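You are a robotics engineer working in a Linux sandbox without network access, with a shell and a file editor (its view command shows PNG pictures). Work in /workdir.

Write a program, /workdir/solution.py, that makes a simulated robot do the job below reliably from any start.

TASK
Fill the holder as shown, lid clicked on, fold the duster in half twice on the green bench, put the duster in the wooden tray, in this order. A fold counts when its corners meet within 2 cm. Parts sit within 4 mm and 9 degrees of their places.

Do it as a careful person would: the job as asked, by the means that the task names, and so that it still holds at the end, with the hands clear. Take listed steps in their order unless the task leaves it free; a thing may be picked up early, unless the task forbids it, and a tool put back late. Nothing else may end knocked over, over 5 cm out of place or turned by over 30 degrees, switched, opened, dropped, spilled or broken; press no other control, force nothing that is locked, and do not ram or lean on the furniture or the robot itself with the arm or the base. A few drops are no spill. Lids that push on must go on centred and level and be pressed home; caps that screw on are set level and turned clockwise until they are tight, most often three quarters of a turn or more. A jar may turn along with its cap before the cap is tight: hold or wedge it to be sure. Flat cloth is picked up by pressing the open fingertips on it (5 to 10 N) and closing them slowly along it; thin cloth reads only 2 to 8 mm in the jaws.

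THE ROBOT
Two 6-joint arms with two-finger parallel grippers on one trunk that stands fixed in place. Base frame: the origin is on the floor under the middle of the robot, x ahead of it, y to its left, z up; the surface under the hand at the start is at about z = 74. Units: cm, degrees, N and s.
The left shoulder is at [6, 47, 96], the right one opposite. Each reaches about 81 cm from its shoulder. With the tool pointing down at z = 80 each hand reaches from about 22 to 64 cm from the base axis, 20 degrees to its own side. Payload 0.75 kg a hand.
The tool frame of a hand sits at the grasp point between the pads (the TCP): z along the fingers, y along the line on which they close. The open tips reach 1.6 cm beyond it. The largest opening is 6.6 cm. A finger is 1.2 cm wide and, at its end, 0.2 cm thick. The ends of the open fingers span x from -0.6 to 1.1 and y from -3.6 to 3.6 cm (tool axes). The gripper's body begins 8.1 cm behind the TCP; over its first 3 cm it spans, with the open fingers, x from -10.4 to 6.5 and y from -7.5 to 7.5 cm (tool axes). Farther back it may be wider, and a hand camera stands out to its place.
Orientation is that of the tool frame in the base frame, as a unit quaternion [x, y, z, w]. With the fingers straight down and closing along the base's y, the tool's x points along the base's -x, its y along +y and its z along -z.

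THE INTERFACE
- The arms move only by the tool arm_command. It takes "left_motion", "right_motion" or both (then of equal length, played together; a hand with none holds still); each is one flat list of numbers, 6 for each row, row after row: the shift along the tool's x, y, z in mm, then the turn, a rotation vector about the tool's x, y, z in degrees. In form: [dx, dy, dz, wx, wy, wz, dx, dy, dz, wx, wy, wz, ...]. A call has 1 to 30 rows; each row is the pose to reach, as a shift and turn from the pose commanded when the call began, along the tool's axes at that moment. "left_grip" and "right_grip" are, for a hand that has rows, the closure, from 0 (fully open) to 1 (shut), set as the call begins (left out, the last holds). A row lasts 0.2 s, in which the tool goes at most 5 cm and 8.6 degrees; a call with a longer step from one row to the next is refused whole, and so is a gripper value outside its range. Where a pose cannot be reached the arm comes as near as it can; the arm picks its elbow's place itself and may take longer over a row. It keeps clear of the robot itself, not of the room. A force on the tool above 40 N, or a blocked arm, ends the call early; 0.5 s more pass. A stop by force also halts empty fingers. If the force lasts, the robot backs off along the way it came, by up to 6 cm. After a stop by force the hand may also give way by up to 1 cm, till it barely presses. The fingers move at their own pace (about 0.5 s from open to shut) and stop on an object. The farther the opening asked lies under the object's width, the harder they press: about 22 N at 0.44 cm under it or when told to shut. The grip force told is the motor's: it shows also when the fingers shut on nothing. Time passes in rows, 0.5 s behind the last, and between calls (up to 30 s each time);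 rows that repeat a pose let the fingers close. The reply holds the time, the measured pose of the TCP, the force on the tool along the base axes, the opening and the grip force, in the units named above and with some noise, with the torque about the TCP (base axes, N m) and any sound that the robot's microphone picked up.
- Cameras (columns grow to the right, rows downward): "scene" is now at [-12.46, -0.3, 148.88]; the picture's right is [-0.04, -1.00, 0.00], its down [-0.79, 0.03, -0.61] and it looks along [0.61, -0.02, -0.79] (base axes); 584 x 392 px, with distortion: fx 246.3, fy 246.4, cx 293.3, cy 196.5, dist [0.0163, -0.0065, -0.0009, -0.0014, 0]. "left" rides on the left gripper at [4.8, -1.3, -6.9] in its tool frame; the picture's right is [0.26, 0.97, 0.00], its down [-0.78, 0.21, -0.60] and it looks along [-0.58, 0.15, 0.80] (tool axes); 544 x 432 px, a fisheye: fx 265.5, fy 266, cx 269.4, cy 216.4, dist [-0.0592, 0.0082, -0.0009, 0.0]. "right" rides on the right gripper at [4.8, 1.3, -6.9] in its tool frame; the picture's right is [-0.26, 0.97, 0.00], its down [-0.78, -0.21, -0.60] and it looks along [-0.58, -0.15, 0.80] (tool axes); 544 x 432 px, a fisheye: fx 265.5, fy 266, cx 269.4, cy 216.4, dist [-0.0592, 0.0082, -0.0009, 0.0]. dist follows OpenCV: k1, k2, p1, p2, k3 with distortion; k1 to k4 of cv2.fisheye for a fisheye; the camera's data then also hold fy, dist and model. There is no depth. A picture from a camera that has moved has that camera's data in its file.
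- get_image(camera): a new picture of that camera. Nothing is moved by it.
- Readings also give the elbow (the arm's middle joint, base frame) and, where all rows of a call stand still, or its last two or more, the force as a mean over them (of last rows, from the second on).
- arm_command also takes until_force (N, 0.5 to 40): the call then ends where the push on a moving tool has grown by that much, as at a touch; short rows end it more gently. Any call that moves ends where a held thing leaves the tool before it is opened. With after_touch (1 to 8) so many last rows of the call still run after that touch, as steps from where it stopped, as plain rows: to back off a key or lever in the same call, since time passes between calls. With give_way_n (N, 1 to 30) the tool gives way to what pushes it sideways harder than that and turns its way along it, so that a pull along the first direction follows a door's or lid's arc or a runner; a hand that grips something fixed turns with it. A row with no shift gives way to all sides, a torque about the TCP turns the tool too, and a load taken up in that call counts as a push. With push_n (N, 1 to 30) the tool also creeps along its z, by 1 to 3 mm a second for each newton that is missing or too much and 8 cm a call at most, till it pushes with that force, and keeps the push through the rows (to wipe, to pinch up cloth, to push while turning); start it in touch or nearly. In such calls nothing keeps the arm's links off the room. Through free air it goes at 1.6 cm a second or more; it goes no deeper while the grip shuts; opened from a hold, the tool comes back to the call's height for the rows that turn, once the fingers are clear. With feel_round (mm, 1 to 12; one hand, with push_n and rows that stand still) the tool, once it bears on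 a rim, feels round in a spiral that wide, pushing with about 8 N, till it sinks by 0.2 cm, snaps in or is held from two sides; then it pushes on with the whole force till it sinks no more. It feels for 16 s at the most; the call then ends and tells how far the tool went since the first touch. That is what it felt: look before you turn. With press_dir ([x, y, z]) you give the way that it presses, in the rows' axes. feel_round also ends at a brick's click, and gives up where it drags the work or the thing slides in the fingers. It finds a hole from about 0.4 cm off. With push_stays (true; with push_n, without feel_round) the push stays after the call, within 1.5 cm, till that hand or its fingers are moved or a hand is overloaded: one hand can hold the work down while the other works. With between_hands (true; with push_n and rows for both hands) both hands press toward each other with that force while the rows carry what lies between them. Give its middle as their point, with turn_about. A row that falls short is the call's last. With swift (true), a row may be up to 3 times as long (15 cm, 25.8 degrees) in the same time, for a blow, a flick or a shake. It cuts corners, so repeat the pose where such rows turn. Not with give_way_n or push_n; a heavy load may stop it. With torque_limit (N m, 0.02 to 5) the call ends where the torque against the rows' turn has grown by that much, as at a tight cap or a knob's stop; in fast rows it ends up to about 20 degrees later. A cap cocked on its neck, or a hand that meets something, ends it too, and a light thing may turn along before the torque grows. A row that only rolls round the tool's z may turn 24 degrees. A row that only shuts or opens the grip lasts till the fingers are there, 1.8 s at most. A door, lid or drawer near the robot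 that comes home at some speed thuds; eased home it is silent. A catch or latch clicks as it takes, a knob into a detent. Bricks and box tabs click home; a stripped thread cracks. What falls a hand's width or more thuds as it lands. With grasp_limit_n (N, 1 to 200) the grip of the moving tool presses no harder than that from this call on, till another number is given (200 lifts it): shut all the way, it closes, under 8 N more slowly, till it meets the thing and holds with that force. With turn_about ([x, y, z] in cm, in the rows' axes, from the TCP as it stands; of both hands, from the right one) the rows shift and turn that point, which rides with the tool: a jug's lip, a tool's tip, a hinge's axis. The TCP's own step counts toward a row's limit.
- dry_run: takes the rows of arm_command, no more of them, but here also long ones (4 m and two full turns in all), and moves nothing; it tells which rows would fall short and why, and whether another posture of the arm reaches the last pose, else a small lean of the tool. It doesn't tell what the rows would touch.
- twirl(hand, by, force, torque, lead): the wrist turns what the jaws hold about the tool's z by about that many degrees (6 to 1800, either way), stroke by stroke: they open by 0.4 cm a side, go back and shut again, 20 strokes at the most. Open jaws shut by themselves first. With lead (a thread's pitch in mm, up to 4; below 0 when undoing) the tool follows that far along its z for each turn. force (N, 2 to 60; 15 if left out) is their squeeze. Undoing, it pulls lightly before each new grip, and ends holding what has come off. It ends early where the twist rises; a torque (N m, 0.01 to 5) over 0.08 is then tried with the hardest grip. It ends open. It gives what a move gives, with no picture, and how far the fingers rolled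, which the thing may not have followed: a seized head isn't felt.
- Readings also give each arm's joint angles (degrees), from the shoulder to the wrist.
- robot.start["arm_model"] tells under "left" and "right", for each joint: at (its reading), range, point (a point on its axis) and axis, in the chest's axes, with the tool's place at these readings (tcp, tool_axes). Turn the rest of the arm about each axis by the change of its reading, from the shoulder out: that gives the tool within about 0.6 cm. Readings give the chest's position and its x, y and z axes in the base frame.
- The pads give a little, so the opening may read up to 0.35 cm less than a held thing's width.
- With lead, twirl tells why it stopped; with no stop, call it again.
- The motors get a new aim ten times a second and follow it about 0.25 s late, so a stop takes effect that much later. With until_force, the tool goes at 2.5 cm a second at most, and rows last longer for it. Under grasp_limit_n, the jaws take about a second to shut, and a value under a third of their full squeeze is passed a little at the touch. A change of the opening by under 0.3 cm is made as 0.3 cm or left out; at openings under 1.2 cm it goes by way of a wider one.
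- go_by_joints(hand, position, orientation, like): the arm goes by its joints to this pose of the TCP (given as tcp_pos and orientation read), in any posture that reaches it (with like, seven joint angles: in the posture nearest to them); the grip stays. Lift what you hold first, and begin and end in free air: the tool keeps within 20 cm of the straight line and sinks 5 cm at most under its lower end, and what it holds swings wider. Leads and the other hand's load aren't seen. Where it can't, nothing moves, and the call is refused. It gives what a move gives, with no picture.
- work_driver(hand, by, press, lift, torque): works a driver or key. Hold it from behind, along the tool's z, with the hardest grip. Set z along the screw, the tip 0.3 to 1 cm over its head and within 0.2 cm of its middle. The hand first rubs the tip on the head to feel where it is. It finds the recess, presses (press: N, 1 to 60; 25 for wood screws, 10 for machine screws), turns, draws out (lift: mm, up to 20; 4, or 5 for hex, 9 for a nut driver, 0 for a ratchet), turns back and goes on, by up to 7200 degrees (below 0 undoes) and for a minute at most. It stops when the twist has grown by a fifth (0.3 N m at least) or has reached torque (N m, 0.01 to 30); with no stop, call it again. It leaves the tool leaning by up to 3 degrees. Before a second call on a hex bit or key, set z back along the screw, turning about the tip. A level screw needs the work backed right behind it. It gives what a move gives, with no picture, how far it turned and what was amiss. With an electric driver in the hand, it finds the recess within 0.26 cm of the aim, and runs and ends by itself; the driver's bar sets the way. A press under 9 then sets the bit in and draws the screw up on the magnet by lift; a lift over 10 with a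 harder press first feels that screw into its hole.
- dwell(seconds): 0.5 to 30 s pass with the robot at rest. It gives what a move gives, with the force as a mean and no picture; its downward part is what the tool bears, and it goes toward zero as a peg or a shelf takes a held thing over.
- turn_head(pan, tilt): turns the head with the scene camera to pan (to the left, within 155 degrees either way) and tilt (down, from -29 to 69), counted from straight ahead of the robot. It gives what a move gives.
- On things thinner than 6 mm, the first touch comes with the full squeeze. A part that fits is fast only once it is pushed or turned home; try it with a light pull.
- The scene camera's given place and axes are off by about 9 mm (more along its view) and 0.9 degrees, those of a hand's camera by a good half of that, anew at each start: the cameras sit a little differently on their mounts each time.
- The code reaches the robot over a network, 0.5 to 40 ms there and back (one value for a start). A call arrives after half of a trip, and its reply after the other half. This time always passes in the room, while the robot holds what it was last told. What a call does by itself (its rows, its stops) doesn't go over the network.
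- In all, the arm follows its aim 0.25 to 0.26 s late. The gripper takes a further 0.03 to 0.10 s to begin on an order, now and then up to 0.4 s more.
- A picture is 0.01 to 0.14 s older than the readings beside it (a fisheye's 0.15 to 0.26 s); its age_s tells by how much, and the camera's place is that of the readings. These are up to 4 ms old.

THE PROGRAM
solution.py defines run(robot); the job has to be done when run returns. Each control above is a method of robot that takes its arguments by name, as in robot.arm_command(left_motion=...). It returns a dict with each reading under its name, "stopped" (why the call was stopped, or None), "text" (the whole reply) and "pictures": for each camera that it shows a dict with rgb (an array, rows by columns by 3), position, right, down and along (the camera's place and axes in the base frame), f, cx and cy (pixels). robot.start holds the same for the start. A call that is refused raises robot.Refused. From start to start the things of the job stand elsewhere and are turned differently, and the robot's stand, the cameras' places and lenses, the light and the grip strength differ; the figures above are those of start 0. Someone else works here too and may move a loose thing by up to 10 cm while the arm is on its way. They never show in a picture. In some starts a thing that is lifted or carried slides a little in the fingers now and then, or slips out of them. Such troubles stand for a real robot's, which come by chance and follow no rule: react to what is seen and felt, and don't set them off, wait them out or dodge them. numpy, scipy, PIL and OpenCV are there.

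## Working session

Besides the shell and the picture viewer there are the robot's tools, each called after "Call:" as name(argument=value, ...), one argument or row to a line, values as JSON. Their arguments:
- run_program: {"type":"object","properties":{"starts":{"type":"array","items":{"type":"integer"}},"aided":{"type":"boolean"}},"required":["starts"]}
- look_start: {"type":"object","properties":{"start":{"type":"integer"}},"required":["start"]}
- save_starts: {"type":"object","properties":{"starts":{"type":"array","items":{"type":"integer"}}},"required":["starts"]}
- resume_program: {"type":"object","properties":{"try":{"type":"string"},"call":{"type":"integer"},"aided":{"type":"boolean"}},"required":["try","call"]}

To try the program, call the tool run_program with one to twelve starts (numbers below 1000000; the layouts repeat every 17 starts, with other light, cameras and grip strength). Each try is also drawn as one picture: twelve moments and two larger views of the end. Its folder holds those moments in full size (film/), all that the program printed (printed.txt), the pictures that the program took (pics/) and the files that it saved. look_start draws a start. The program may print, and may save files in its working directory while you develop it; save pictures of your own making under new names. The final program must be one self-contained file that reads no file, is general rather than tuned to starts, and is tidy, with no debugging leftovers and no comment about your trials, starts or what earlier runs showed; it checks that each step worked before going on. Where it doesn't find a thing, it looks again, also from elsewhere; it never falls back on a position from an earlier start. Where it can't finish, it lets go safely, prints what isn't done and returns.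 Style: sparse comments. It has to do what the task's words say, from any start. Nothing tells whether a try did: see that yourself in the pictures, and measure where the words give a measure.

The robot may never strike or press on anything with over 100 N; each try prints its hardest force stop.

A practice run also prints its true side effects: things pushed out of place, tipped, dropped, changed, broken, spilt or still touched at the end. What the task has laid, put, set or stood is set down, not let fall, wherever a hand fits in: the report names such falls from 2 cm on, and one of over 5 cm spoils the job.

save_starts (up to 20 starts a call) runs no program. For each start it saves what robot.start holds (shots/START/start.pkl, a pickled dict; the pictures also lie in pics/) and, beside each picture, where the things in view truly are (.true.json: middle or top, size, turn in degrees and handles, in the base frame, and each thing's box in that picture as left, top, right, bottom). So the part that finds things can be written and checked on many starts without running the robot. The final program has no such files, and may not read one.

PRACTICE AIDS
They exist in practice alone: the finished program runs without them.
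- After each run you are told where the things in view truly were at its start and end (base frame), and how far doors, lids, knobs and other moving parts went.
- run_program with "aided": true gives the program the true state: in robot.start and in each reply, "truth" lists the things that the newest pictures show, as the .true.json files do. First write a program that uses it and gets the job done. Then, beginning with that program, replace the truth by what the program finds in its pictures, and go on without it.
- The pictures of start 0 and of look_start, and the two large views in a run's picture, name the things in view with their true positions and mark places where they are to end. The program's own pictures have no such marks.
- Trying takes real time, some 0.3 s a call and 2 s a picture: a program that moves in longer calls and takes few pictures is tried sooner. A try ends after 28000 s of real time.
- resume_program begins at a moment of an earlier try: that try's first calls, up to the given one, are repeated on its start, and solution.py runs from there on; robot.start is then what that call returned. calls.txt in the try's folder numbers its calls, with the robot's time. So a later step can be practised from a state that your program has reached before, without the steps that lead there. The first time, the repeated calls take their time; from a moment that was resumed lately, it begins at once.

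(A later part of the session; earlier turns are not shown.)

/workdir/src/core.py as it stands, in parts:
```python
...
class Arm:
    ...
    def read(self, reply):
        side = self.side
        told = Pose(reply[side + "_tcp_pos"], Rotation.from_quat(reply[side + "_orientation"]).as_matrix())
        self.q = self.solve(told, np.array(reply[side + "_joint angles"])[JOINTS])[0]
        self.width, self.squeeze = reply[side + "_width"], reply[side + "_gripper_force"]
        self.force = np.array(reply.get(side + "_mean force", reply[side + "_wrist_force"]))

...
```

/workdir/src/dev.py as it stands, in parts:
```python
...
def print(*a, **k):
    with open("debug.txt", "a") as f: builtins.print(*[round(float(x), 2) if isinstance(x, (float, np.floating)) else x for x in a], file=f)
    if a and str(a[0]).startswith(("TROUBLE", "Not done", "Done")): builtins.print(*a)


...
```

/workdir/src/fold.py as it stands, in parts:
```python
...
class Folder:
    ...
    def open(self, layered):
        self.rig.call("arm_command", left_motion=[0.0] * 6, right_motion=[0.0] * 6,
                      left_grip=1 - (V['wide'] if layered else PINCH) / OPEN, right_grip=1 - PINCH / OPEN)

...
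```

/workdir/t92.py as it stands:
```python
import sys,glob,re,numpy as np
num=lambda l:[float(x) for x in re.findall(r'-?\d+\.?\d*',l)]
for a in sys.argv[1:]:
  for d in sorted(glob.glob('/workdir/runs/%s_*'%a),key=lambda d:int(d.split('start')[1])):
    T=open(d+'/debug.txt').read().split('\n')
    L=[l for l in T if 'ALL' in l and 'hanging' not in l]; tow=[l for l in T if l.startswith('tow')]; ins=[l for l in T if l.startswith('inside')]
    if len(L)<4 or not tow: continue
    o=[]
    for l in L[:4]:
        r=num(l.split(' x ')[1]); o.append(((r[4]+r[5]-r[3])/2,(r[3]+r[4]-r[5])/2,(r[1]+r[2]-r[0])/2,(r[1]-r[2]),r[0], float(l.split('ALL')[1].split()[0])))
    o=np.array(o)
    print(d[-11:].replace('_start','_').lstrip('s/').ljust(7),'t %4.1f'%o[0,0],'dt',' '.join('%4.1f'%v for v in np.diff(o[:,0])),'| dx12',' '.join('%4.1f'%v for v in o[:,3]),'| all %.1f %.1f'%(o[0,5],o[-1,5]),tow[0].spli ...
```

Call:
run_program(
  starts=[0,2,12,13,34,47,3,4,8,14,36,42],
  aided=true,
)

```text
start 0: the program ran to its end; ended at 210 s after 109 calls; force stops 0; side effects: none; picture: runs/160_start0/film.png
truly, at the start (base frame, cm): polish tin middle [42.6, 28.0, 76.1], turned -127.0 degrees; lemon oil bottle middle [49.0, 45.1, 78.7], turned 162.0 degrees; round wax brush middle [49.6, 22.2, 79.6], turned -173.0 degrees; pale filler stick middle [43.6, 42.2, 77.1], turned 76.0 degrees; dark filler stick middle [29.1, 27.3, 77.1], turned -91.0 degrees; red lid middle [39.0, 18.1, 74.6], turned 103.0 degrees; duster middle [49.1, -3.8, 74.0], its own corners [[31.6, 14.1, 74.1], [31.5, -20.2, 74.1], [65.7, -21.0, 74.1], [65.8, 13.4, 74.1]], 100% lying open; green bench top [65.0, -3.0, 74.0], turned -90.0 degrees; wooden tray top [45.5, -36.4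, 74.5], turned -105.0 degrees; wooden tray middle [45.5, -36.4, 75.5], turned -105.0 degrees; leaflet middle [80.7, 25.6, 87.3], turned -107.0 degrees
truly, at the end (base frame, cm): polish tin middle [42.6, 28.0, 76.1], turned -127.0 degrees; lemon oil bottle middle [49.0, 45.1, 78.7], turned 162.0 degrees; round wax brush middle [49.6, 22.2, 79.6], turned -173.0 degrees; pale filler stick middle [43.6, 42.2, 77.1], turned 76.0 degrees; red lid middle [39.0, 18.1, 74.6], turned 103.0 degrees; duster middle [44.2, -34.8, 75.3], its own corners [[53.5, -27.3, 74.6], [51.4, -28.2, 74.9], [52.0, -26.6, 74.7], [51.4, -26.6, 74.6]], 24% lying open; wooden tray top [45.5, -36.4, 74.5], turned -105.0 degrees; wooden tray middle [45.5, -36.4, 75.5], turned -105.0 degrees

start 2: the program ran to its end; ended at 302 s after 152 calls; force stops 0; side effects: none; picture: runs/160_start2/film.png
truly, at the start (base frame, cm): polish tin middle [53.2, 21.0, 76.1], turned 99.0 degrees; lemon oil bottle middle [38.3, 22.6, 78.7], turned 89.0 degrees; round wax brush middle [40.6, 45.1, 79.6], turned -74.0 degrees; pale filler stick middle [47.9, 21.5, 77.1], turned 169.0 degrees; dark filler stick middle [48.9, 38.5, 77.1], turned 12.0 degrees; red lid middle [37.9, 31.0, 74.6], turned 60.0 degrees; duster middle [56.7, -9.5, 74.0], its own corners [[38.9, 8.1, 74.1], [39.5, -26.3, 74.1], [73.6, -26.3, 74.1], [73.1, 8.0, 74.1]], 100% lying open; green bench top [70.0, -8.0, 74.0], turned -90.0 degrees; wooden tray top [47.2, -46.2, 74.5], turned -80.0 degrees
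truly, at the end (base frame, cm): polish tin middle [53.2, 21.0, 76.1], turned 99.0 degrees; lemon oil bottle middle [38.3, 22.6, 78.7], turned 89.0 degrees; round wax brush middle [40.6, 45.1, 79.6], turned -74.0 degrees; pale filler stick middle [47.9, 21.5, 77.1], turned 169.0 degrees; dark filler stick middle [48.9, 38.5, 77.1], turned 12.0 degrees; red lid middle [37.9, 31.0, 74.6], turned 60.0 degrees; duster middle [46.6, -46.7, 74.9], its own corners [[52.4, -36.2, 74.6], [51.2, -37.2, 74.9], [51.3, -36.3, 74.7], [51.6, -36.3, 74.7]], 27% lying open; wooden tray middle [47.3, -46.2, 75.5], turned -80.0 degrees

start 12: the program ran to its end; ended at 193 s after 100 calls; force stops 0; side effects: none; picture: runs/160_start12/film.png
truly, at the start (base frame, cm): polish tin middle [27.4, 36.7, 76.1], turned -134.0 degrees; lemon oil bottle middle [26.7, 26.8, 78.7], turned 75.0 degrees; round wax brush middle [38.6, 44.1, 79.6], turned 120.0 degrees; pale filler stick middle [32.4, 51.0, 77.1], turned -79.0 degrees; dark filler stick middle [37.2, 35.7, 77.1], turned 15.0 degrees; red lid middle [31.7, 19.6, 74.6], turned 16.0 degrees; duster middle [40.2, -0.9, 74.0], its own corners [[23.2, 17.5, 74.1], [22.2, -16.9, 74.1], [56.4, -18.5, 74.1], [57.2, 15.8, 74.1]], 100% lying open; green bench top [60.0, -3.0, 74.0], turned -90.0 degrees; wooden tray top [51.3, -44.4, 74.5], turned -96.0 degrees
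truly, at the end (base frame, cm): round wax brush middle [38.6, 44.1, 79.6], turned 120.0 degrees; dark filler stick middle [37.2, 35.7, 77.1], turned 15.0 degrees; red lid middle [31.7, 19.6, 74.6], turned 16.0 degrees; duster middle [51.8, -44.4, 74.9], its own corners [[61.2, -37.3, 74.6], [60.8, -38.3, 74.9], [60.5, -37.2, 74.7], [60.3, -37.0, 74.7]], 26% lying open; green bench top [60.0, -3.0, 74.0], turned -90.0 degrees; wooden tray top [51.3, -44.4, 74.5], turned -96.0 degrees; wooden tray middle [51.3, -44.4, 75.5], turned -96.0 degrees

start 13: the program ran to its end; ended at 205 s after 104 calls; force stops 0; side effects: none; picture: runs/160_start13/film.png
truly, at the start (base frame, cm): polish tin middle [45.0, 33.1, 76.1], turned -153.0 degrees; lemon oil bottle middle [44.9, 61.3, 78.7], turned 135.0 degrees; round wax brush middle [48.6, 40.9, 79.6], turned -35.0 degrees; pale filler stick middle [49.1, 54.9, 77.1], turned -142.0 degrees; dark filler stick middle [36.3, 27.8, 77.1], turned -67.0 degrees; red lid middle [33.7, 49.2, 74.6], turned 39.0 degrees; duster middle [43.5, 4.9, 74.0], its own corners [[26.9, 23.7, 74.1], [25.1, -10.6, 74.1], [59.2, -13.1, 74.1], [61.0, 21.2, 74.1]], 100% lying open; green bench top [65.0, 7.0, 74.0], turned -90.0 degrees; wooden tray top [48.6, -33.5, 74.5], turned -78.0 degrees; wooden tray middle [48.6, -33.5, 75.5], turned -78.0 degrees
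truly, at the end (base frame, cm): polish tin middle [45.0, 33.1, 76.1], turned -153.0 degrees; lemon oil bottle middle [44.9, 61.3, 78.7], turned 135.0 degrees; round wax brush middle [48.6, 40.9, 79.6], turned -35.0 degrees; pale filler stick middle [49.1, 54.9, 77.1], turned -142.0 degrees; dark filler stick middle [36.3, 27.8, 77.1], turned -67.0 degrees; duster middle [47.3, -33.4, 75.0], its own corners [[52.9, -23.3, 74.6], [52.9, -24.5, 74.9], [53.0, -23.2, 74.7], [52.7, -23.3, 74.6]], 26% lying open; green bench top [65.0, 7.0, 74.0], turned -90.0 degrees; wooden tray top [48.6, -33.5, 74.5], turned -78.0 degrees; wooden tray middle [48.6, -33.5, 75.5], turned -78.0 degrees

start 34: the program ran to its end; ended at 220 s after 111 calls; force stops 0; side effects: none; picture: runs/160_start34/film.png
truly, at the start (base frame, cm): polish tin middle [42.6, 28.0, 76.1], turned -127.0 degrees; lemon oil bottle middle [49.0, 45.1, 78.7], turned 162.0 degrees; round wax brush middle [49.6, 22.2, 79.6], turned -173.0 degrees; pale filler stick middle [43.6, 42.2, 77.1], turned 76.0 degrees; dark filler stick middle [29.1, 27.3, 77.1], turned -91.0 degrees; red lid middle [39.0, 18.1, 74.6], turned 103.0 degrees; duster middle [49.1, -3.8, 74.0], its own corners [[31.6, 14.1, 74.1], [31.5, -20.2, 74.1], [65.7, -21.0, 74.1], [65.8, 13.4, 74.1]], 100% lying open; green bench top [65.0, -3.0, 74.0], turned -90.0 degrees; wooden tray top [45.5, -36.4, 74.5], turned -105.0 degrees; leaflet middle [80.7, 25.6, 87.3], turned -107.0 degrees
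truly, at the end (base frame, cm): polish tin middle [42.6, 28.0, 76.1], turned -127.0 degrees; lemon oil bottle middle [49.0, 45.1, 78.7], turned 162.0 degrees; pale filler stick middle [43.6, 42.2, 77.1], turned 76.0 degrees; dark filler stick middle [29.1, 27.3, 77.1], turned -91.0 degrees; red lid middle [39.0, 18.1, 74.6], turned 103.0 degrees; duster middle [46.0, -36.7, 75.5], its own corners [[55.9, -31.0, 74.6], [55.2, -31.8, 74.9], [55.6, -30.9, 74.7], [55.4, -30.8, 74.7]], 24% lying open; green bench top [65.0, -3.0, 74.0], turned -90.0 degrees; wooden tray top [45.5, -36.4, 74.5], turned -105.0 degrees; wooden tray middle [45.5, -36.4, 75.5], turned -105.0 degrees

start 47: the program ran to its end; ended at 211 s after 108 calls; force stops 0; side effects: none; picture: runs/160_start47/film.png
truly, at the start (base frame, cm): polish tin middle [45.0, 33.1, 76.1], turned -153.0 degrees; lemon oil bottle middle [44.9, 61.2, 78.7], turned 135.0 degrees; round wax brush middle [48.6, 40.9, 79.6], turned -35.0 degrees; pale filler stick middle [49.1, 54.9, 77.1], turned -142.0 degrees; dark filler stick middle [36.3, 27.8, 77.1], turned -67.0 degrees; red lid middle [33.7, 49.2, 74.6], turned 39.0 degrees; duster middle [43.5, 4.9, 74.0], its own corners [[26.9, 23.7, 74.1], [25.1, -10.6, 74.1], [59.2, -13.1, 74.1], [61.0, 21.2, 74.1]], 100% lying open; green bench top [65.0, 7.0, 74.0], turned -90.0 degrees; wooden tray top [48.5, -33.5, 74.5], turned -78.0 degrees; wooden tray middle [48.5, -33.5, 75.5], turned -78.0 degrees
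truly, at the end (base frame, cm): polish tin middle [45.0, 33.1, 76.1], turned -153.0 degrees; lemon oil bottle middle [44.9, 61.2, 78.7], turned 135.0 degrees; round wax brush middle [48.6, 40.9, 79.6], turned -35.0 degrees; pale filler stick middle [49.1, 54.9, 77.1], turned -142.0 degrees; dark filler stick middle [36.3, 27.8, 77.1], turned -67.0 degrees; red lid middle [33.7, 49.2, 74.6], turned 39.0 degrees; duster middle [47.8, -33.0, 74.9], its own corners [[53.7, -22.8, 74.6], [53.0, -23.9, 74.9], [53.3, -22.6, 74.8], [52.4, -22.8, 74.7]], 26% lying open; green bench top [65.0, 7.0, 74.0], turned -90.0 degrees; wooden tray top [48.5, -33.5, 74.5], turned -78.0 degrees; wooden tray middle [48.5, -33.5, 75.5], turned -78.0 degrees

start 3: the program ran to its end; ended at 215 s after 111 calls; force stops 0; side effects: none; picture: runs/160_start3/film.png
truly, at the start (base frame, cm): polish tin middle [36.4, 29.0, 76.1], turned -5.0 degrees; lemon oil bottle middle [26.7, 48.6, 78.7], turned 24.0 degrees; round wax brush middle [24.7, 40.5, 79.6], turned -137.0 degrees; pale filler stick middle [30.2, 33.5, 77.1], turned -83.0 degrees; dark filler stick middle [39.6, 57.8, 77.1], turned -53.0 degrees; red lid middle [27.3, 26.4, 74.6], turned 106.0 degrees; duster middle [39.9, 1.3, 74.0], its own corners [[20.8, 17.4, 74.1], [24.1, -16.8, 74.1], [58.1, -14.1, 74.1], [54.8, 20.0, 74.1]], 100% lying open; green bench top [60.0, 2.0, 74.0], turned -90.0 degrees; wooden tray middle [47.4, -35.8, 75.5], turned -75.0 degrees
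truly, at the end (base frame, cm): polish tin middle [36.4, 29.0, 76.1], turned -5.0 degrees; red lid middle [27.3, 26.4, 74.6], turned 106.0 degrees; duster middle [45.9, -35.7, 74.8], its own corners [[51.6, -25.2, 74.6], [51.1, -26.5, 74.9], [50.5, -25.0, 74.8], [50.3, -25.0, 74.7]], 27% lying open; green bench top [60.0, 2.0, 74.0], turned -90.0 degrees; wooden tray top [47.4, -35.8, 74.5], turned -75.0 degrees; wooden tray middle [47.4, -35.8, 75.5], turned -75.0 degrees

start 4: the program ran to its end; ended at 211 s after 107 calls; force stops 0; side effects: none; picture: runs/160_start4/film.png
truly, at the start (base frame, cm): polish tin middle [45.1, 20.2, 76.1], turned 174.0 degrees; lemon oil bottle middle [28.2, 36.7, 78.7], turned 114.0 degrees; round wax brush middle [55.0, 48.4, 79.6], turned 48.0 degrees; pale filler stick middle [42.3, 38.7, 77.1], turned -110.0 degrees; dark filler stick middle [47.3, 27.7, 77.1], turned 65.0 degrees; red lid middle [36.2, 23.6, 74.6], turned 104.0 degrees; duster middle [43.7, -6.0, 74.0], its own corners [[26.7, 12.4, 74.1], [25.7, -22.0, 74.1], [59.9, -23.5, 74.1], [60.7, 10.7, 74.1]], 100% lying open; green bench top [65.0, -3.0, 74.0], turned -90.0 degrees; wooden tray top [55.1, -39.1, 74.5], turned -94.0 degrees
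truly, at the end (base frame, cm): polish tin middle [45.1, 20.2, 76.1], turned 174.0 degrees; round wax brush middle [55.0, 48.4, 79.6], turned 48.0 degrees; pale filler stick middle [42.3, 38.7, 77.1], turned -110.0 degrees; dark filler stick middle [47.3, 27.7, 77.1], turned 65.0 degrees; red lid middle [36.2, 23.6, 74.6], turned 104.0 degrees; duster middle [54.5, -38.6, 74.9], its own corners [[63.7, -30.7, 74.6], [62.0, -31.4, 74.9], [62.3, -30.4, 74.7], [63.0, -30.5, 74.7]], 27% lying open; green bench top [65.0, -3.0, 74.0], turned -90.0 degrees; wooden tray top [55.1, -39.1, 74.5], turned -94.0 degrees; wooden tray middle [55.1, -39.1, 75.5], turned -94.0 degrees

start 8: the program ran to its end; ended at 210 s after 110 calls; force stops 0; side effects: none; picture: runs/160_start8/film.png
truly, at the start (base frame, cm): polish tin middle [40.7, 20.7, 76.1], turned -104.0 degrees; lemon oil bottle middle [41.3, 39.5, 78.7], turned -97.0 degrees; round wax brush middle [49.6, 29.5, 79.6], turned 103.0 degrees; pale filler stick middle [37.8, 32.3, 77.1], turned 117.0 degrees; dark filler stick middle [56.9, 46.0, 77.1], turned -82.0 degrees; red lid middle [29.5, 40.2, 74.6], turned 76.0 degrees; duster middle [47.6, -4.9, 74.0], its own corners [[30.5, 13.4, 74.1], [29.7, -20.9, 74.1], [63.8, -22.4, 74.1], [64.6, 11.8, 74.1]], 100% lying open; green bench top [65.0, -3.0, 74.0], turned -90.0 degrees; wooden tray top [55.9, -43.3, 74.5], turned -63.0 degrees
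truly, at the end (base frame, cm): polish tin middle [40.7, 20.7, 76.1], turned -104.0 degrees; lemon oil bottle middle [41.3, 39.5, 78.7], turned -97.0 degrees; round wax brush middle [49.6, 29.5, 79.6], turned 103.0 degrees; pale filler stick middle [37.8, 32.3, 77.1], turned 117.0 degrees; dark filler stick middle [56.9, 46.0, 77.1], turned -82.0 degrees; duster middle [55.7, -43.0, 74.9], its own corners [[59.0, -31.5, 74.6], [58.3, -32.2, 74.9], [58.3, -31.9, 74.7], [57.6, -32.2, 74.7]], 26% lying open; green bench top [65.0, -3.0, 74.0], turned -90.0 degrees; wooden tray middle [55.9, -43.3, 75.5], turned -63.0 degrees

start 14: the program ran to its end; ended at 207 s after 107 calls; force stops 0; side effects: none; picture: runs/160_start14/film.png
truly, at the start (base frame, cm): polish tin middle [42.9, 17.9, 76.1], turned -173.0 degrees; lemon oil bottle middle [39.8, 43.7, 78.7], turned 147.0 degrees; round wax brush middle [44.9, 34.7, 79.6], turned -68.0 degrees; pale filler stick middle [45.1, 24.0, 77.1], turned -115.0 degrees; dark filler stick middle [28.2, 32.2, 77.1], turned -125.0 degrees; red lid middle [37.4, 34.0, 74.6], turned -174.0 degrees; duster middle [47.0, -3.1, 74.0], its own corners [[29.7, 14.9, 74.1], [29.4, -19.5, 74.1], [63.5, -20.3, 74.1], [63.8, 14.0, 74.1]], 100% lying open; green bench top [65.0, -3.0, 74.0], turned -90.0 degrees; wooden tray top [44.2, -36.3, 74.5], turned -78.0 degrees
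truly, at the end (base frame, cm): lemon oil bottle middle [39.8, 43.7, 78.7], turned 147.0 degrees; round wax brush middle [44.9, 34.7, 79.6], turned -68.0 degrees; red lid middle [37.4, 34.0, 74.6], turned -174.0 degrees; duster middle [43.0, -36.4, 74.8], its own corners [[48.9, -26.3, 74.6], [48.2, -26.9, 74.9], [48.6, -26.3, 74.8], [48.6, -26.3, 74.7]], 27% lying open; wooden tray top [44.2, -36.3, 74.5], turned -78.0 degrees; wooden tray middle [44.2, -36.3, 75.5], turned -78.0 degrees

start 36: the program ran to its end; ended at 288 s after 146 calls; force stops 0; side effects: none; picture: runs/160_start36/film.png
truly, at the start (base frame, cm): polish tin middle [53.2, 21.0, 76.1], turned 99.0 degrees; lemon oil bottle middle [38.3, 22.6, 78.7], turned 89.0 degrees; round wax brush middle [40.6, 45.1, 79.6], turned -74.0 degrees; pale filler stick middle [47.9, 21.5, 77.1], turned 169.0 degrees; dark filler stick middle [48.9, 38.5, 77.1], turned 12.0 degrees; red lid middle [37.9, 31.0, 74.6], turned 60.0 degrees; duster middle [56.7, -9.5, 74.0], its own corners [[38.9, 8.1, 74.1], [39.5, -26.3, 74.1], [73.6, -26.3, 74.1], [73.1, 8.0, 74.1]], 100% lying open; green bench top [70.0, -8.0, 74.0], turned -90.0 degrees; wooden tray top [47.2, -46.2, 74.5], turned -80.0 degrees; wooden tray middle [47.2, -46.2, 75.5], turned -80.0 degrees
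truly, at the end (base frame, cm): lemon oil bottle middle [38.3, 22.6, 78.7], turned 89.0 degrees; round wax brush middle [40.6, 45.1, 79.6], turned -74.0 degrees; dark filler stick middle [48.9, 38.5, 77.1], turned 12.0 degrees; red lid middle [37.9, 31.0, 74.6], turned 60.0 degrees; duster middle [44.9, -45.4, 74.9], its own corners [[50.0, -34.3, 74.6], [49.2, -36.1, 74.9], [48.7, -34.5, 74.8], [48.9, -34.4, 74.7]], 27% lying open; wooden tray middle [47.2, -46.2, 75.5], turned -80.0 degrees

start 42: the program ran to its end; ended at 200 s after 102 calls; force stops 0; side effects: none; picture: runs/160_start42/film.png
truly, at the start (base frame, cm): polish tin middle [40.7, 20.7, 76.1], turned -104.0 degrees; lemon oil bottle middle [41.3, 39.5, 78.7], turned -97.0 degrees; round wax brush middle [49.6, 29.5, 79.6], turned 103.0 degrees; pale filler stick middle [37.8, 32.3, 77.1], turned 117.0 degrees; dark filler stick middle [56.9, 46.0, 77.1], turned -82.0 degrees; red lid middle [29.5, 40.2, 74.6], turned 76.0 degrees; duster middle [47.6, -4.9, 74.0], its own corners [[30.5, 13.4, 74.1], [29.7, -20.9, 74.1], [63.8, -22.4, 74.1], [64.6, 11.9, 74.1]], 100% lying open; green bench top [65.0, -3.0, 74.0], turned -90.0 degrees; wooden tray top [55.9, -43.3, 74.5], turned -63.0 degrees
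truly, at the end (base frame, cm): polish tin middle [40.7, 20.7, 76.1], turned -104.0 degrees; pale filler stick middle [37.8, 32.3, 77.1], turned 117.0 degrees; duster middle [54.0, -42.7, 74.9], its own corners [[55.8, -30.7, 74.6], [55.8, -32.3, 74.9], [55.0, -31.1, 74.8], [54.9, -31.2, 74.7]], 27% lying open; wooden tray middle [55.9, -43.3, 75.5], turned -63.0 degrees
```

```bash
cd /workdir; python t92.py 160; python t96.py 160; python t92.py 148 149 150 151 152 153 154 155 | cut -c1-170; cat runs/160_start0/debug.txt
```

```text
160_0   t  0.2 dt -0.2 -0.8 -0.0 | dx12  0.0  0.8  1.8  1.6 | all 0.9 2.3 7.95 [(87, 18) -7.19 27.81 | 10.44 [-1.42  0.6 ] 11.1 0.36
160_2   t -0.4 dt -0.1 -0.3 -0.1 | dx12  0.5  0.9  0.9  0.8 | all 1.1 1.6 8.79 [(86, 18) -9.13 37.18 | 10.8 [1.36 0.19] 9.25 0.32
160_3   t  0.4 dt -0.2 -0.4 -0.1 | dx12  0.7  1.3  1.7  1.6 | all 1.2 1.7 8.44 [(91, 18) -10.58  26.69 | 9.95 [ 0.25 -1.11] 7.1 0.22
160_4   t  0.5 dt -0.0 -1.7  0.0 | dx12  0.3  0.7  1.1  1.0 | all 0.9 1.9 8.47 [(84, 10) -17.88  30.69 | 9.15 [-0.06 -0.13] 3.18 0.32
160_8   t  0.6 dt -0.1 -0.5 -0.0 | dx12  0.3  0.5  0.4  0.3 | all 1.0 1.6 8.25 [(87, 10) -19.27  33.86 | 8.8 [0.5  0.17] 1.32 0.3
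160_12  t  0.4 dt -0.1 -0.2 -0.1 | dx12  1.1  1.3  1.0  1.0 | all 1.2 1.4 8.32 [(86, 10) -13.18  36.15 | 9.85 [0.76 1.53] -2.82 0.84
160_13  t  0.4 dt -0.1 -0.4  0.1 | dx12  0.2  0.8  1.2  1.2 | all 0.8 1.3 8.43 [(91, 18) -11.27  25.27 | 9.82 [-0.14 -0.83] 0.93 0.56
160_14  t -0.0 dt -0.1 -0.3  0.1 | dx12  0.3  0.5  0.5  0.5 | all 0.6 1.0 8.25 [(90, 18) -6.47 28.6  | 9.94 [ 0.22 -0.89] 2.43 0.61
160_34  t  0.2 dt -0.1 -0.2  0.1 | dx12  0.4  0.8  1.1  1.0 | all 0.8 1.1 8.09 [(85, 10) -7.59 27.84 | 9.4 [0.3  2.18] -3.68 0.8
160_36  t  0.1 dt -0.3 -0.6 -0.1 | dx12  0.6  1.3  1.8  1.7 | all 0.8 2.0 8.56 [(90, 18) -8.94 37.18 | 10.32 [-0.21 -0.79] 11.82 1.0
160_42  t  0.2 dt  0.0 -0.7  0.0 | dx12  0.7  0.7  1.5  1.4 | all 1.0 1.6 8.64 [(86, 10) -19.48  33.61 | 10.23 [ 0.03 -0.67] 7.76 1.15
160_47  t  0.5 dt  0.0 -0.6  0.1 | dx12  0.4  0.6  1.2  1.1 | all 1.0 1.3 8.19 [(92, 18) -11.3   24.97 | 8.99 [-0.26 -0.1 ] 3.03 0.26
stow:1,bite:2.9,scoop:5.0,ease:0.25
0   F  5.1  6.9 h 0.50 near L 3.9 U 4.8 far L 3.2 U 4.0 | rot L  0.8 U -0.2 sh  1.3  0.4 w 0.23 0.60 | t  0.2 u -0.2 = 0.9 2.3 
2   F  4.6  6.3 h 0.45 near L 4.1 U 3.9 far L 3.4 U 3.7 | rot L  0.2 U  0.5 sh  0.5  0.3 w 0.27 0.17 | t -0.4 u  0.0 = 1.1 1.6 SETBACK the left hand can't reach [56.5  5.7 75.8]
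12  F  7.9  6.2 h 0.55 near L 4.2 U 4.0 far L 3.5 U 3.8 | rot L  0.1 U  0.1 sh  0.2 -0.0 w 0.70 0.16 | t  0.4 u  0.5 = 1.2 1.4 
13  F  8.8 10.9 h 0.40 near L 4.2 U 4.1 far L 3.5 U 3.9 | rot L -0.1 U  0.2 sh  0.2  0.3 w 0.73 0.17 | t  0.4 u -0.2 = 0.8 1.3 
34  F  4.7  5.6 h 0.35 near L 4.2 U 4.1 far L 3.2 U 3.5 | rot L  0.2 U  0.3 sh  0.4  0.1 w 0.26 0.18 | t  0.2 u -0.2 = 0.8 1.1 
47  F  8.3  7.6 h 0.35 near L 4.3 U 4.2 far L 3.3 U 3.9 | rot L  0.2 U  0.6 sh  0.5  0.6 w 0.23 0.20 | t  0.5 u  0.2 = 1.0 1.3 
stow:1,bite:3.2,scoop:5.2,ease:0.25
3   F 11.1  9.1 h 0.55 near L 4.0 U 3.9 far L 3.3 U 3.8 | rot L -0.1 U  0.1 sh  0.2  0.3 w 0.40 0.16 | t  0.4 u  0.6 = 1.2 1.7 
4   F  7.6  7.7 h 0.50 near L 4.2 U 4.2 far L 3.4 U 3.8 | rot L  0.0 U  0.1 sh  0.4 -0.0 w 0.30 0.24 | t  0.5 u -0.0 = 0.9 1.9 
8   F  8.2  7.2 h 0.40 near L 4.2 U 4.1 far L 3.6 U 3.6 | rot L  0.3 U  0.2 sh  0.4  0.1 w 0.26 0.17 | t  0.6 u  0.1 = 1.0 1.6 
14  F  7.8  5.9 h 0.50 near L 4.1 U 4.0 far L 3.5 U 3.7 | rot L -0.1 U  0.0 sh  0.1  0.0 w 0.29 0.17 | t -0.0 u -0.2 = 0.6 1.0 
36  F 10.8  7.9 h 0.40 near L 4.3 U 4.2 far L 3.6 U 4.0 | rot L -0.1 U -0.1 sh  0.1 -0.0 w 0.26 0.20 | t  0.1 u  0.2 = 0.8 2.0 SETBACK the left hand can't reach [56.7  5.8 75.8]
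42  F  6.5  9.3 h 0.55 near L 4.2 U 4.0 far L 3.5 U 3.8 | rot L -0.1 U  0.2 sh  0.4  0.2 w 0.57 0.21 | t  0.2 u  0.3 = 1.0 1.6 
151_0   t  3.5 dt -0.0 -0.3  0.0 | dx12  2.5  2.6  2.4  2.4 | all 5.0 4.8 8.21 [(81, 18) -6.5  27.87 | 9.78 [0.49 0.47] -1.84 1.12
151_2   t -0.3 dt  0.0  0.1  0.0 | dx12  0.6  0.5  0.8  0.8 | all 1.1 1.2 8.68 [(86, 18) -8.88 37.68 | 9.18 [0.24 0.84] -0.91 0.2
151_3   t  0.5 dt -0.2 -0.4  0.0 | dx12  1.2  1.3  1.5  1.5 | all 1.5 1.6 8.13 [(86, 18) -9.95 27.31 | 10.43 [ 0.7  -1.34] 5.32 0.24
151_4   t  0.2 dt -0.1 -0.6  0.0 | dx12  0.4  0.3  0.0  0.0 | all 0.9 1.4 8.44 [(82, 10) -17.82  30.31 | 8.98 [0.57 0.17] 0.47 0.46
151_8   t  0.6 dt -0.2 -0.3 -0.1 | dx12  0.6  0.8  1.2  1.2 | all 0.9 1.2 8.39 [(83, 10) -19.21  33.92 | 10.3 [ 1.42 -0.36] 6.17 0.23
151_9   t  0.7 dt  0.2 -0.6  0.0 | dx12  0.5  0.2  0.7  0.6 | all 1.2 1.0 8.34 [(85, 18) -18.89  35.36 | 8.92 [-0.38  0.19] -5.44 0.22
151_12  t  0.2 dt -0.3 -0.6  0.0 | dx12  1.0  1.5  1.6  1.5 | all 1.1 1.6 8.25 [(91, 18) -12.93  36.09 | 9.0 [1.04 0.02] 1.55 0.57
151_13  t  0.8 dt -0.1 -1.0  0.0 | dx12  0.4  0.8  1.4  1.4 | all 1.3 1.7 7.94 [(87, 18) -11.21  25.14 | 10.16 [-0.44 -1.39] 4.46 0.66
151_34  t  0.6 dt  0.1 -0.3  0.0 | dx12  0.5  1.1  1.8  1.8 | all 1.2 1.7 8.18 [(85, 18) -7.71 27.9  | 9.49 [-0.8   0.79] -5.85 0.17
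151_36  t -0.1 dt -0.0 -0.3  0.0 | dx12  0.5  0.4  0.1  0.2 | all 1.0 1.3 8.83 [(86, 18) -9.51 37.05 | 10.46 [ 1.   -1.08] 7.48 0.32
151_38  t  0.5 dt -0.0 -0.6  0.0 | dx12  0.0  0.1  0.5  0.4 | all 0.9 0.9 8.23 [(86, 18) -17.82  30.48 | 10.53 [-0.56  1.45] -16.31 0.68
151_42  t  1.2 dt -0.0 -0.4  0.0 | dx12  1.1  1.0  1.5  1.7 | all 1.9 2.1 8.25 [(92, 18) -19.54  33.74 | 9.65 [-0.46 -0.95] 4.6 0.21
153_0   t -0.1 dt  0.1 -0.2  0.1 | dx12  0.9  1.9  2.5  2.4 | all 1.2 2.3 8.35 [(86, 18) -7.44 27.31 | 9.9 [-1.27  0.06] 2.74 0.18
153_2   t -0.2 dt  0.1 -0.5  0.0 | dx12  1.6  1.6  0.8  0.8 | all 1.6 1.2 8.86 [(87, 18) -9.01 36.99 | 10.2 [ 0.47 -0.66] 9.11 0.57
153_3   t  0.2 dt  0.2 -0.3 -0.0 | dx12  0.5  0.5  0.8  0.7 | all 1.5 0.9 8.13 [(85, 18) -10.2   27.44 | 9.55 [0.14 0.4 ] -8.16 0.24
153_4   t  0.2 dt  0.0 -0.5 -0.0 | dx12  0.4  0.4  1.1  1.0 | all 0.8 1.1 8.43 [(86, 18) -17.88  30.5  | 9.4 [-0.88 -0.3 ] -6.35 0.51
153_8   t  0.8 dt -0.1 -0.8  0.0 | dx12  0.6  0.7  0.7  0.8 | all 1.1 0.9 8.28 [(85, 10) -19.46  34.3  | 9.72 [ 0.7  -1.01] 4.17 0.36
153_9   t -0.3 dt  0.0  0.0  0.0 | dx12  1.5  1.5  1.9  1.9 | all 2.6 2.7 8.76 [(89, 18) -19.2   35.55 | 10.3 [-0.12  0.16] 6.01 0.53
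153_12  t  0.2 dt -0.1 -0.1  0.0 | dx12  0.9  1.4  2.4  2.4 | all 1.5 2.4 8.28 [(88, 18) -13.55  36.09 | 10.44 [-0.97  0.12] 7.73 0.16
153_13  t  0.7 dt  0.1 -0.1  0.1 | dx12  0.5  0.9  1.9  1.9 | all 1.2 1.9 8.26 [(87, 18) -11.15  25.39 | 9.92 [-1.15 -0.53] -2.15 0.17
153_14  t  0.2 dt -0.1 -0.4  0.0 | dx12  0.6  0.8  0.5  0.4 | all 0.9 1.2 8.17 [(86, 10) -6.85 28.16 | 9.7 [ 1.24 -0.09] 4.48 0.61
153_37  t  0.2 dt  0.1 -0.0 -0.1 | dx12  0.7  0.6  0.5  0.5 | all 1.2 1.4 8.31 [(86, 10) -10.32  26.55 | 8.66 [ 0.1  -0.11] -0.59 0.3
153_47  t  0.6 dt  0.1 -0.2  0.1 | dx12  0.5  0.5  0.3  0.2 | all 1.0 0.9 8.51 [(85, 18) -11.36  25.4  | 9.43 [0.51 0.06] -5.49 0.53
V {'stow': 1, 'bite': 2.9, 'scoop': 5.0, 'ease': 0.25}
  tray 1.0
4 outline area 1168 ext 33.6 33.8 c3 65.8 13.4 c0 -34.2 0.7 c1-2 -34.2 0.8 c2 -0.1 -34.4
plan [0. 0. 0.] [29.35 -2.5  74.  ] [(-91, 0), (89, 0)]
  rim [48.56 13.31 74.27] ends 2 0.53
  rim [ 48.32 -20.96  73.98] ends 2 -0.03
   bear 1 [ 0.22 -0.15 -0.07] tilt 0.19 F [ 1.74 -1.39  9.63]
   bear 0 [-0.04 -0.05  0.23] tilt -0.12 F [ 0.76  0.62 10.02]
23 pinched c3 63.6 13.7 c0 -29.6 0.7 c1-2 -30 0.7 c2 0 -34.4 w 0.73 0.21
  eased 0.21 0.21 0.1 -0.8 0.43 0.64
28 hanging c3 21.8 15.1 c0 -2.2 0.9 c1-2 -0.2 0.8 c2 0.4 -34.2 w 0.21 0.21
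  tray 1.0
40 outline area 620 ext 16.6 34.1 c3 30.4 15.1 c0 0.5 0.8 c1-2 -0.2 0.8 c2 -1.5 -34.3
plan [0. 0. 0.] [29.8 -8.  74. ] [(-3, 25), (-3, 0)]
  rim [27.98 -1.68 74.3 ] ends 2 0.76
  rim [45.82 -2.78 73.73] ends 2 -0.5
  band [0.22 0.01] [1.69 2.08]
  band [ 0.13 -0.06] [1.68 2.05]
   bear 0 [-0.07 -0.02  0.14] tilt 0.06 F [-0.45 -1.05  5.1 ]
  heel [-1.2  -1.56] [0.54 0.46] 0.33
   bear 0 [ 0.06 -0.09  0.37] tilt 0.18 F [ 0.76 -0.06  6.86]
63 pinched c3 30.4 13.8 c0 -0.1 -0.1 c1-2 0.2 0.8 c2 -2.3 -30.4 w 0.23 0.6
  eased 0.23 0.18 -1.0 -1.5 0.25 0.57
  lifted 0.0 [ 0.05  0.12 -0.99]
69 hanging c3 21.7 -0.9 x 0.3 -1.7 -1.8 y -0.6 -1.3 0.1 ALL 2.2 w 0.23 0.18
  tray 1.0
81 outline area 326 ext 18.1 16.4 c3 29.7 -0.7 x 0.2 -0.1 -0.1 y 0.5 0 0.9 ALL 0.9
inside 34.95 [-7.19 27.81] 12.01
tow [37.81 -8.31 74.  ] 7.95 [(87, 18)] 28.0
98 gripped c3 28.6 -1.7 x 0.2 0.6 -0.2 y 0.5 -0.1 0.7 ALL 1.1 w 3.33 0.36
101 towed c3 51.3 -26.7 x 0.6 1.8 0 y 2.2 0.1 0.7 ALL 2.5
  tray 1.0
108 outline area 239 ext 13.7 15.7 c3 51.4 -26.6 x 0.7 1.6 0 y 2.1 0 0.6 ALL 2.3
inside 10.44 [-1.42  0.6 ] 11.1
time 600.54Traceback (most recent call last):
  File "/workdir/t92.py", line 5, in <module>
    T=open(d+'/debug.txt').read().split('\n')
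      ~~~~^^^^^^^^^^^^^^^^
FileNotFoundError: [Errno 2] No such file or directory: '/workdir/runs/154_start35/debug.txt'
```

```bash
cd /workdir; cat > t101.py <<'E'
import sys,glob,re,numpy as np,itertools
np.set_printoptions(precision=2,suppress=True,linewidth=200)
num=lambda l:[float(x) for x in re.findall(r'-?\d+\.?\d*',l)]
R=[];N=[]
for a in sys.argv[1:]:
  for d in sorted(glob.glob('/workdir/runs/%s_*'%a),key=lambda d:int(d.split('start')[1])):
    T=open(d+'/debug.txt').read().split('\n')
    L=[l for l in T if 'ALL' in l and 'hanging' not in l]
    if len(L)<4: continue
    o=[num(l.split(' x ')[1])[:6] for l in (L[0],L[1],L[3])]
    if np.abs(o[0]).max()>2.2: continue
    R.append(o); N.append(d[-11:]); print(d[-11:], *np.array(o), L[1].split(' w ')[1].split()[1])
R=np.array(R); print(R.mean(0)); print(R.std(0))
def sp(v):
    C=np.stack([np.c_[v[:,:3],0*v[:,0]],np.c_[v[:,3:],0*v[:,0]]],2)
    return np.linalg.norm(C[:,:,None]-C[:,None],axis=3).max((1,2))
E=R[:,2]
for dx,dy in itertools.product((-.6,-.3,0,.3),(-.3,0,.3,.6)):
    s=sp(E+[0,dx,dx,0,dy,dy]); print(dx,dy,s.mean().round(2),(s>1.9).sum(),np.sort(s)[-5:])
E
python t101.py 151 153 160
```

```text
/151_start2 [ 0.4  0.3 -0.3  0.7 -0.4  0.5] [ 0.3  0.3 -0.2  0.6 -0.4  0.5] [ 0.   0.7 -0.1  0.7 -0.2  0.6] 0.2
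/151_start3 [ 0.9  0.6 -0.6  0.7  1.   0.7] [ 0.8  1.1 -0.2  0.8  0.8  0.5] [1.  1.5 0.  0.8 0.5 0.1] 0.24
/151_start4 [0.4 0.4 0.  0.8 0.5 0.8] [0.4 0.4 0.1 1.  0.5 0.8] [0.4 0.2 0.2 1.3 0.2 0.3] 0.46
/151_start8 [ 0.2  0.4 -0.2  0.4  0.6  0.9] [ 0.2  0.7 -0.1  0.5  0.4  0.7] [ 0.2  1.1 -0.1  0.6  0.1  0.4] 0.23
/151_start9 [ 0.3  0.4 -0.1  0.   0.2  1.1] [ 0.1  0.3  0.1 -0.1  0.3  1.2] [-0.1  0.7  0.1  0.4  0.2  0.7] 0.22
151_start12 [ 0.5  0.6 -0.4  1.   0.9  0.6] [ 0.3  1.4 -0.1  1.3  0.7  0.5] [ 0.5  1.5  0.   1.3  0.2 -0.2] 0.57
151_start13 [0.3 0.4 0.  0.5 0.7 1.3] [0.2 0.8 0.  0.6 0.7 1.2] [ 0.   1.4  0.   0.9 -0.1  0.3] 0.66
151_start34 [0.4 0.5 0.  0.9 0.8 1.2] [ 0.4  1.  -0.1  0.9  0.9  1.2] [ 0.3  1.4 -0.4  1.1  0.9  0.9] 0.17
151_start36 [ 0.5  0.3 -0.2  0.9  0.4  0.3] [ 0.5  0.3 -0.1  1.   0.4  0.3] [0.9 0.2 0.  0.9 0.  0. ] 0.32
151_start38 [0.2 0.1 0.1 0.2 0.3 0.9] [0.2 0.3 0.2 0.2 0.2 0.9] [ 0.   0.5  0.1  0.4 -0.3  0.4] 0.68
151_start42 [ 0.4  0.9 -0.2  0.9  1.6  1.6] [ 0.5  0.8 -0.2  0.8  1.6  1.5] [ 0.6  1.5 -0.2  1.   1.4  1.1] 0.21
/153_start0 [ 0.6  0.8 -0.1  1.   0.3  0.6] [ 0.5  1.7 -0.2  1.   0.6  0.5] [ 0.6  2.1 -0.3  1.2  0.5  0.6] 0.18
/153_start2 [ 0.4  1.4 -0.2  0.5  0.1 -0.1] [ 0.4  1.4 -0.2  0.6  0.2  0. ] [ 0.2  0.8  0.   0.8 -0.2 -0.3] 0.57
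/153_start3 [ 1.   0.  -0.5  0.7  0.1  0.9] [ 0.8  0.3 -0.2  0.7  0.3  1. ] [ 0.2  0.5 -0.2  0.7  0.   0.6] 0.24
/153_start4 [ 0.5  0.3 -0.1  0.2  0.   0.7] [0.5 0.4 0.  0.2 0.  0.7] [ 0.6  0.9 -0.1  0.5 -0.2  0.1] 0.51
/153_start8 [ 0.3  0.5 -0.1  0.3  0.8  1.1] [0.3 0.8 0.1 0.2 0.7 1. ] [0.4 0.8 0.  0.7 0.3 0.4] 0.36
153_start12 [ 0.8  0.3 -0.6  1.2  0.7  0.8] [ 0.9  0.8 -0.6  1.2  0.7  0.7] [ 0.9  1.6 -0.8  1.3  0.8  0.4] 0.16
153_start13 [0.4 0.5 0.  0.7 0.8 1.2] [ 0.4  0.8 -0.1  0.8  1.   1.3] [ 0.3  1.6 -0.3  0.6  1.   1. ] 0.17
153_start14 [ 0.3  0.2 -0.4  0.8  0.4  0.8] [ 0.3  0.5 -0.3  0.8  0.3  0.7] [0.1 0.6 0.2 1.  0.  0.3] 0.61
153_start37 [ 0.5  0.1 -0.6  1.   0.7  0.7] [ 0.5  0.2 -0.4  1.   0.8  0.7] [ 0.3  0.2 -0.3  1.4  0.9  0.7] 0.3
153_start47 [ 0.4  0.3 -0.2  0.5  0.6  1. ] [ 0.4  0.4 -0.1  0.4  0.7  1. ] [0.2 0.3 0.1 0.8 0.8 0.9] 0.53
/160_start0 [ 0.2 -0.1 -0.1  0.5  0.   0.9] [ 0.2  0.6 -0.2  0.5 -0.1  0.7] [0.7 1.6 0.  2.1 0.  0.6] 0.36
/160_start2 [ 0.2  0.3 -0.2  0.7 -0.4  0.2] [ 0.2  0.7 -0.2  0.7 -0.4  0.1] [ 0.2  0.7 -0.1  0.8 -0.7 -0.3] 0.32
/160_start3 [ 0.7  0.3 -0.4  1.   1.   0.9] [ 0.7  1.  -0.3  1.1  0.7  0.8] [0.6 1.7 0.1 1.2 0.3 0.2] 0.22
/160_start4 [ 0.2  0.2 -0.1  0.3  0.5  0.9] [0.3 0.7 0.  0.3 0.4 0.9] [ 0.2  0.9 -0.1  0.7 -1.  -0.7] 0.32
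/160_start8 [ 0.2  0.  -0.3  0.6  0.7  1. ] [ 0.2  0.3 -0.2  0.7  0.6  1. ] [0.1 0.4 0.1 1.6 0.6 0.8] 0.3
160_start12 [ 0.7  0.6 -0.5  0.7  0.9  0.6] [ 0.6  1.  -0.3  0.8  0.8  0.6] [0.2 1.2 0.2 0.9 0.7 0.2] 0.84
160_start13 [ 0.1  0.1 -0.1  0.2  0.2  0.8] [0.1 0.8 0.  0.2 0.1 0.7] [ 0.1  1.2  0.   0.2 -0.1  0.3] 0.56
160_start14 [ 0.2  0.  -0.3  0.1 -0.2  0.3] [ 0.2  0.2 -0.3  0.2 -0.3  0.2] [ 0.1  0.5  0.   0.3 -0.5  0. ] 0.61
160_start34 [ 0.2  0.3 -0.1  0.3  0.   0.7] [ 0.2  0.6 -0.2  0.3 -0.1  0.6] [0.1 1.  0.  0.5 0.1 0.2] 0.8
160_start36 [ 0.3  0.5 -0.1  0.7  0.3  0.6] [ 0.3  1.2 -0.1  0.8  0.   0.3] [ 0.3  1.7  0.   1.1 -0.4 -0.2] 1.0
160_start42 [ 0.3  0.5 -0.2  0.9  0.6  0.8] [ 0.2  0.5 -0.2  0.9  0.6  0.8] [0.2 1.4 0.  1.  0.  0.1] 1.15
160_start47 [ 0.3  0.3 -0.1  0.7  0.7  1. ] [ 0.3  0.4 -0.2  0.9  0.8  1.1] [0.4 1.2 0.1 1.2 0.3 0.9] 0.26
[[ 0.4   0.37 -0.22  0.62  0.47  0.8 ]
 [ 0.38  0.69 -0.15  0.66  0.44  0.75]
 [ 0.33  1.02 -0.05  0.91  0.18  0.35]]
[[0.21 0.29 0.19 0.3  0.43 0.33]
 [0.2  0.37 0.16 0.33 0.43 0.34]
 [0.27 0.51 0.2  0.39 0.51 0.41]]
-0.6 -0.3 1.56 7 [2.   2.11 2.4  2.42 2.59]
-0.6 0 1.45 3 [1.86 1.9  2.21 2.4  2.47]
-0.6 0.3 1.44 4 [1.9  1.92 2.21 2.4  2.43]
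-0.6 0.6 1.49 4 [1.9  2.19 2.21 2.4  2.43]
-0.3 -0.3 1.52 6 [2.04 2.11 2.4  2.43 2.47]
-0.3 0 1.42 3 [1.86 1.9  2.21 2.4  2.43]
-0.3 0.3 1.4 4 [1.9  2.08 2.21 2.4  2.43]
-0.3 0.6 1.46 5 [2.06 2.21 2.33 2.4  2.43]
0 -0.3 1.56 7 [2.12 2.28 2.4  2.43 2.56]
0 0 1.46 6 [2.05 2.05 2.28 2.4  2.43]
0 0.3 1.45 5 [2.06 2.21 2.27 2.4  2.43]
0 0.6 1.53 7 [2.21 2.26 2.4  2.43 2.5 ]
0.3 -0.3 1.7 12 [2.24 2.41 2.43 2.48 2.68]
0.3 0 1.63 10 [2.27 2.28 2.42 2.43 2.45]
0.3 0.3 1.61 9 [2.21 2.3  2.43 2.48 2.53]
0.3 0.6 1.69 11 [2.27 2.43 2.48 2.64 2.69]
```

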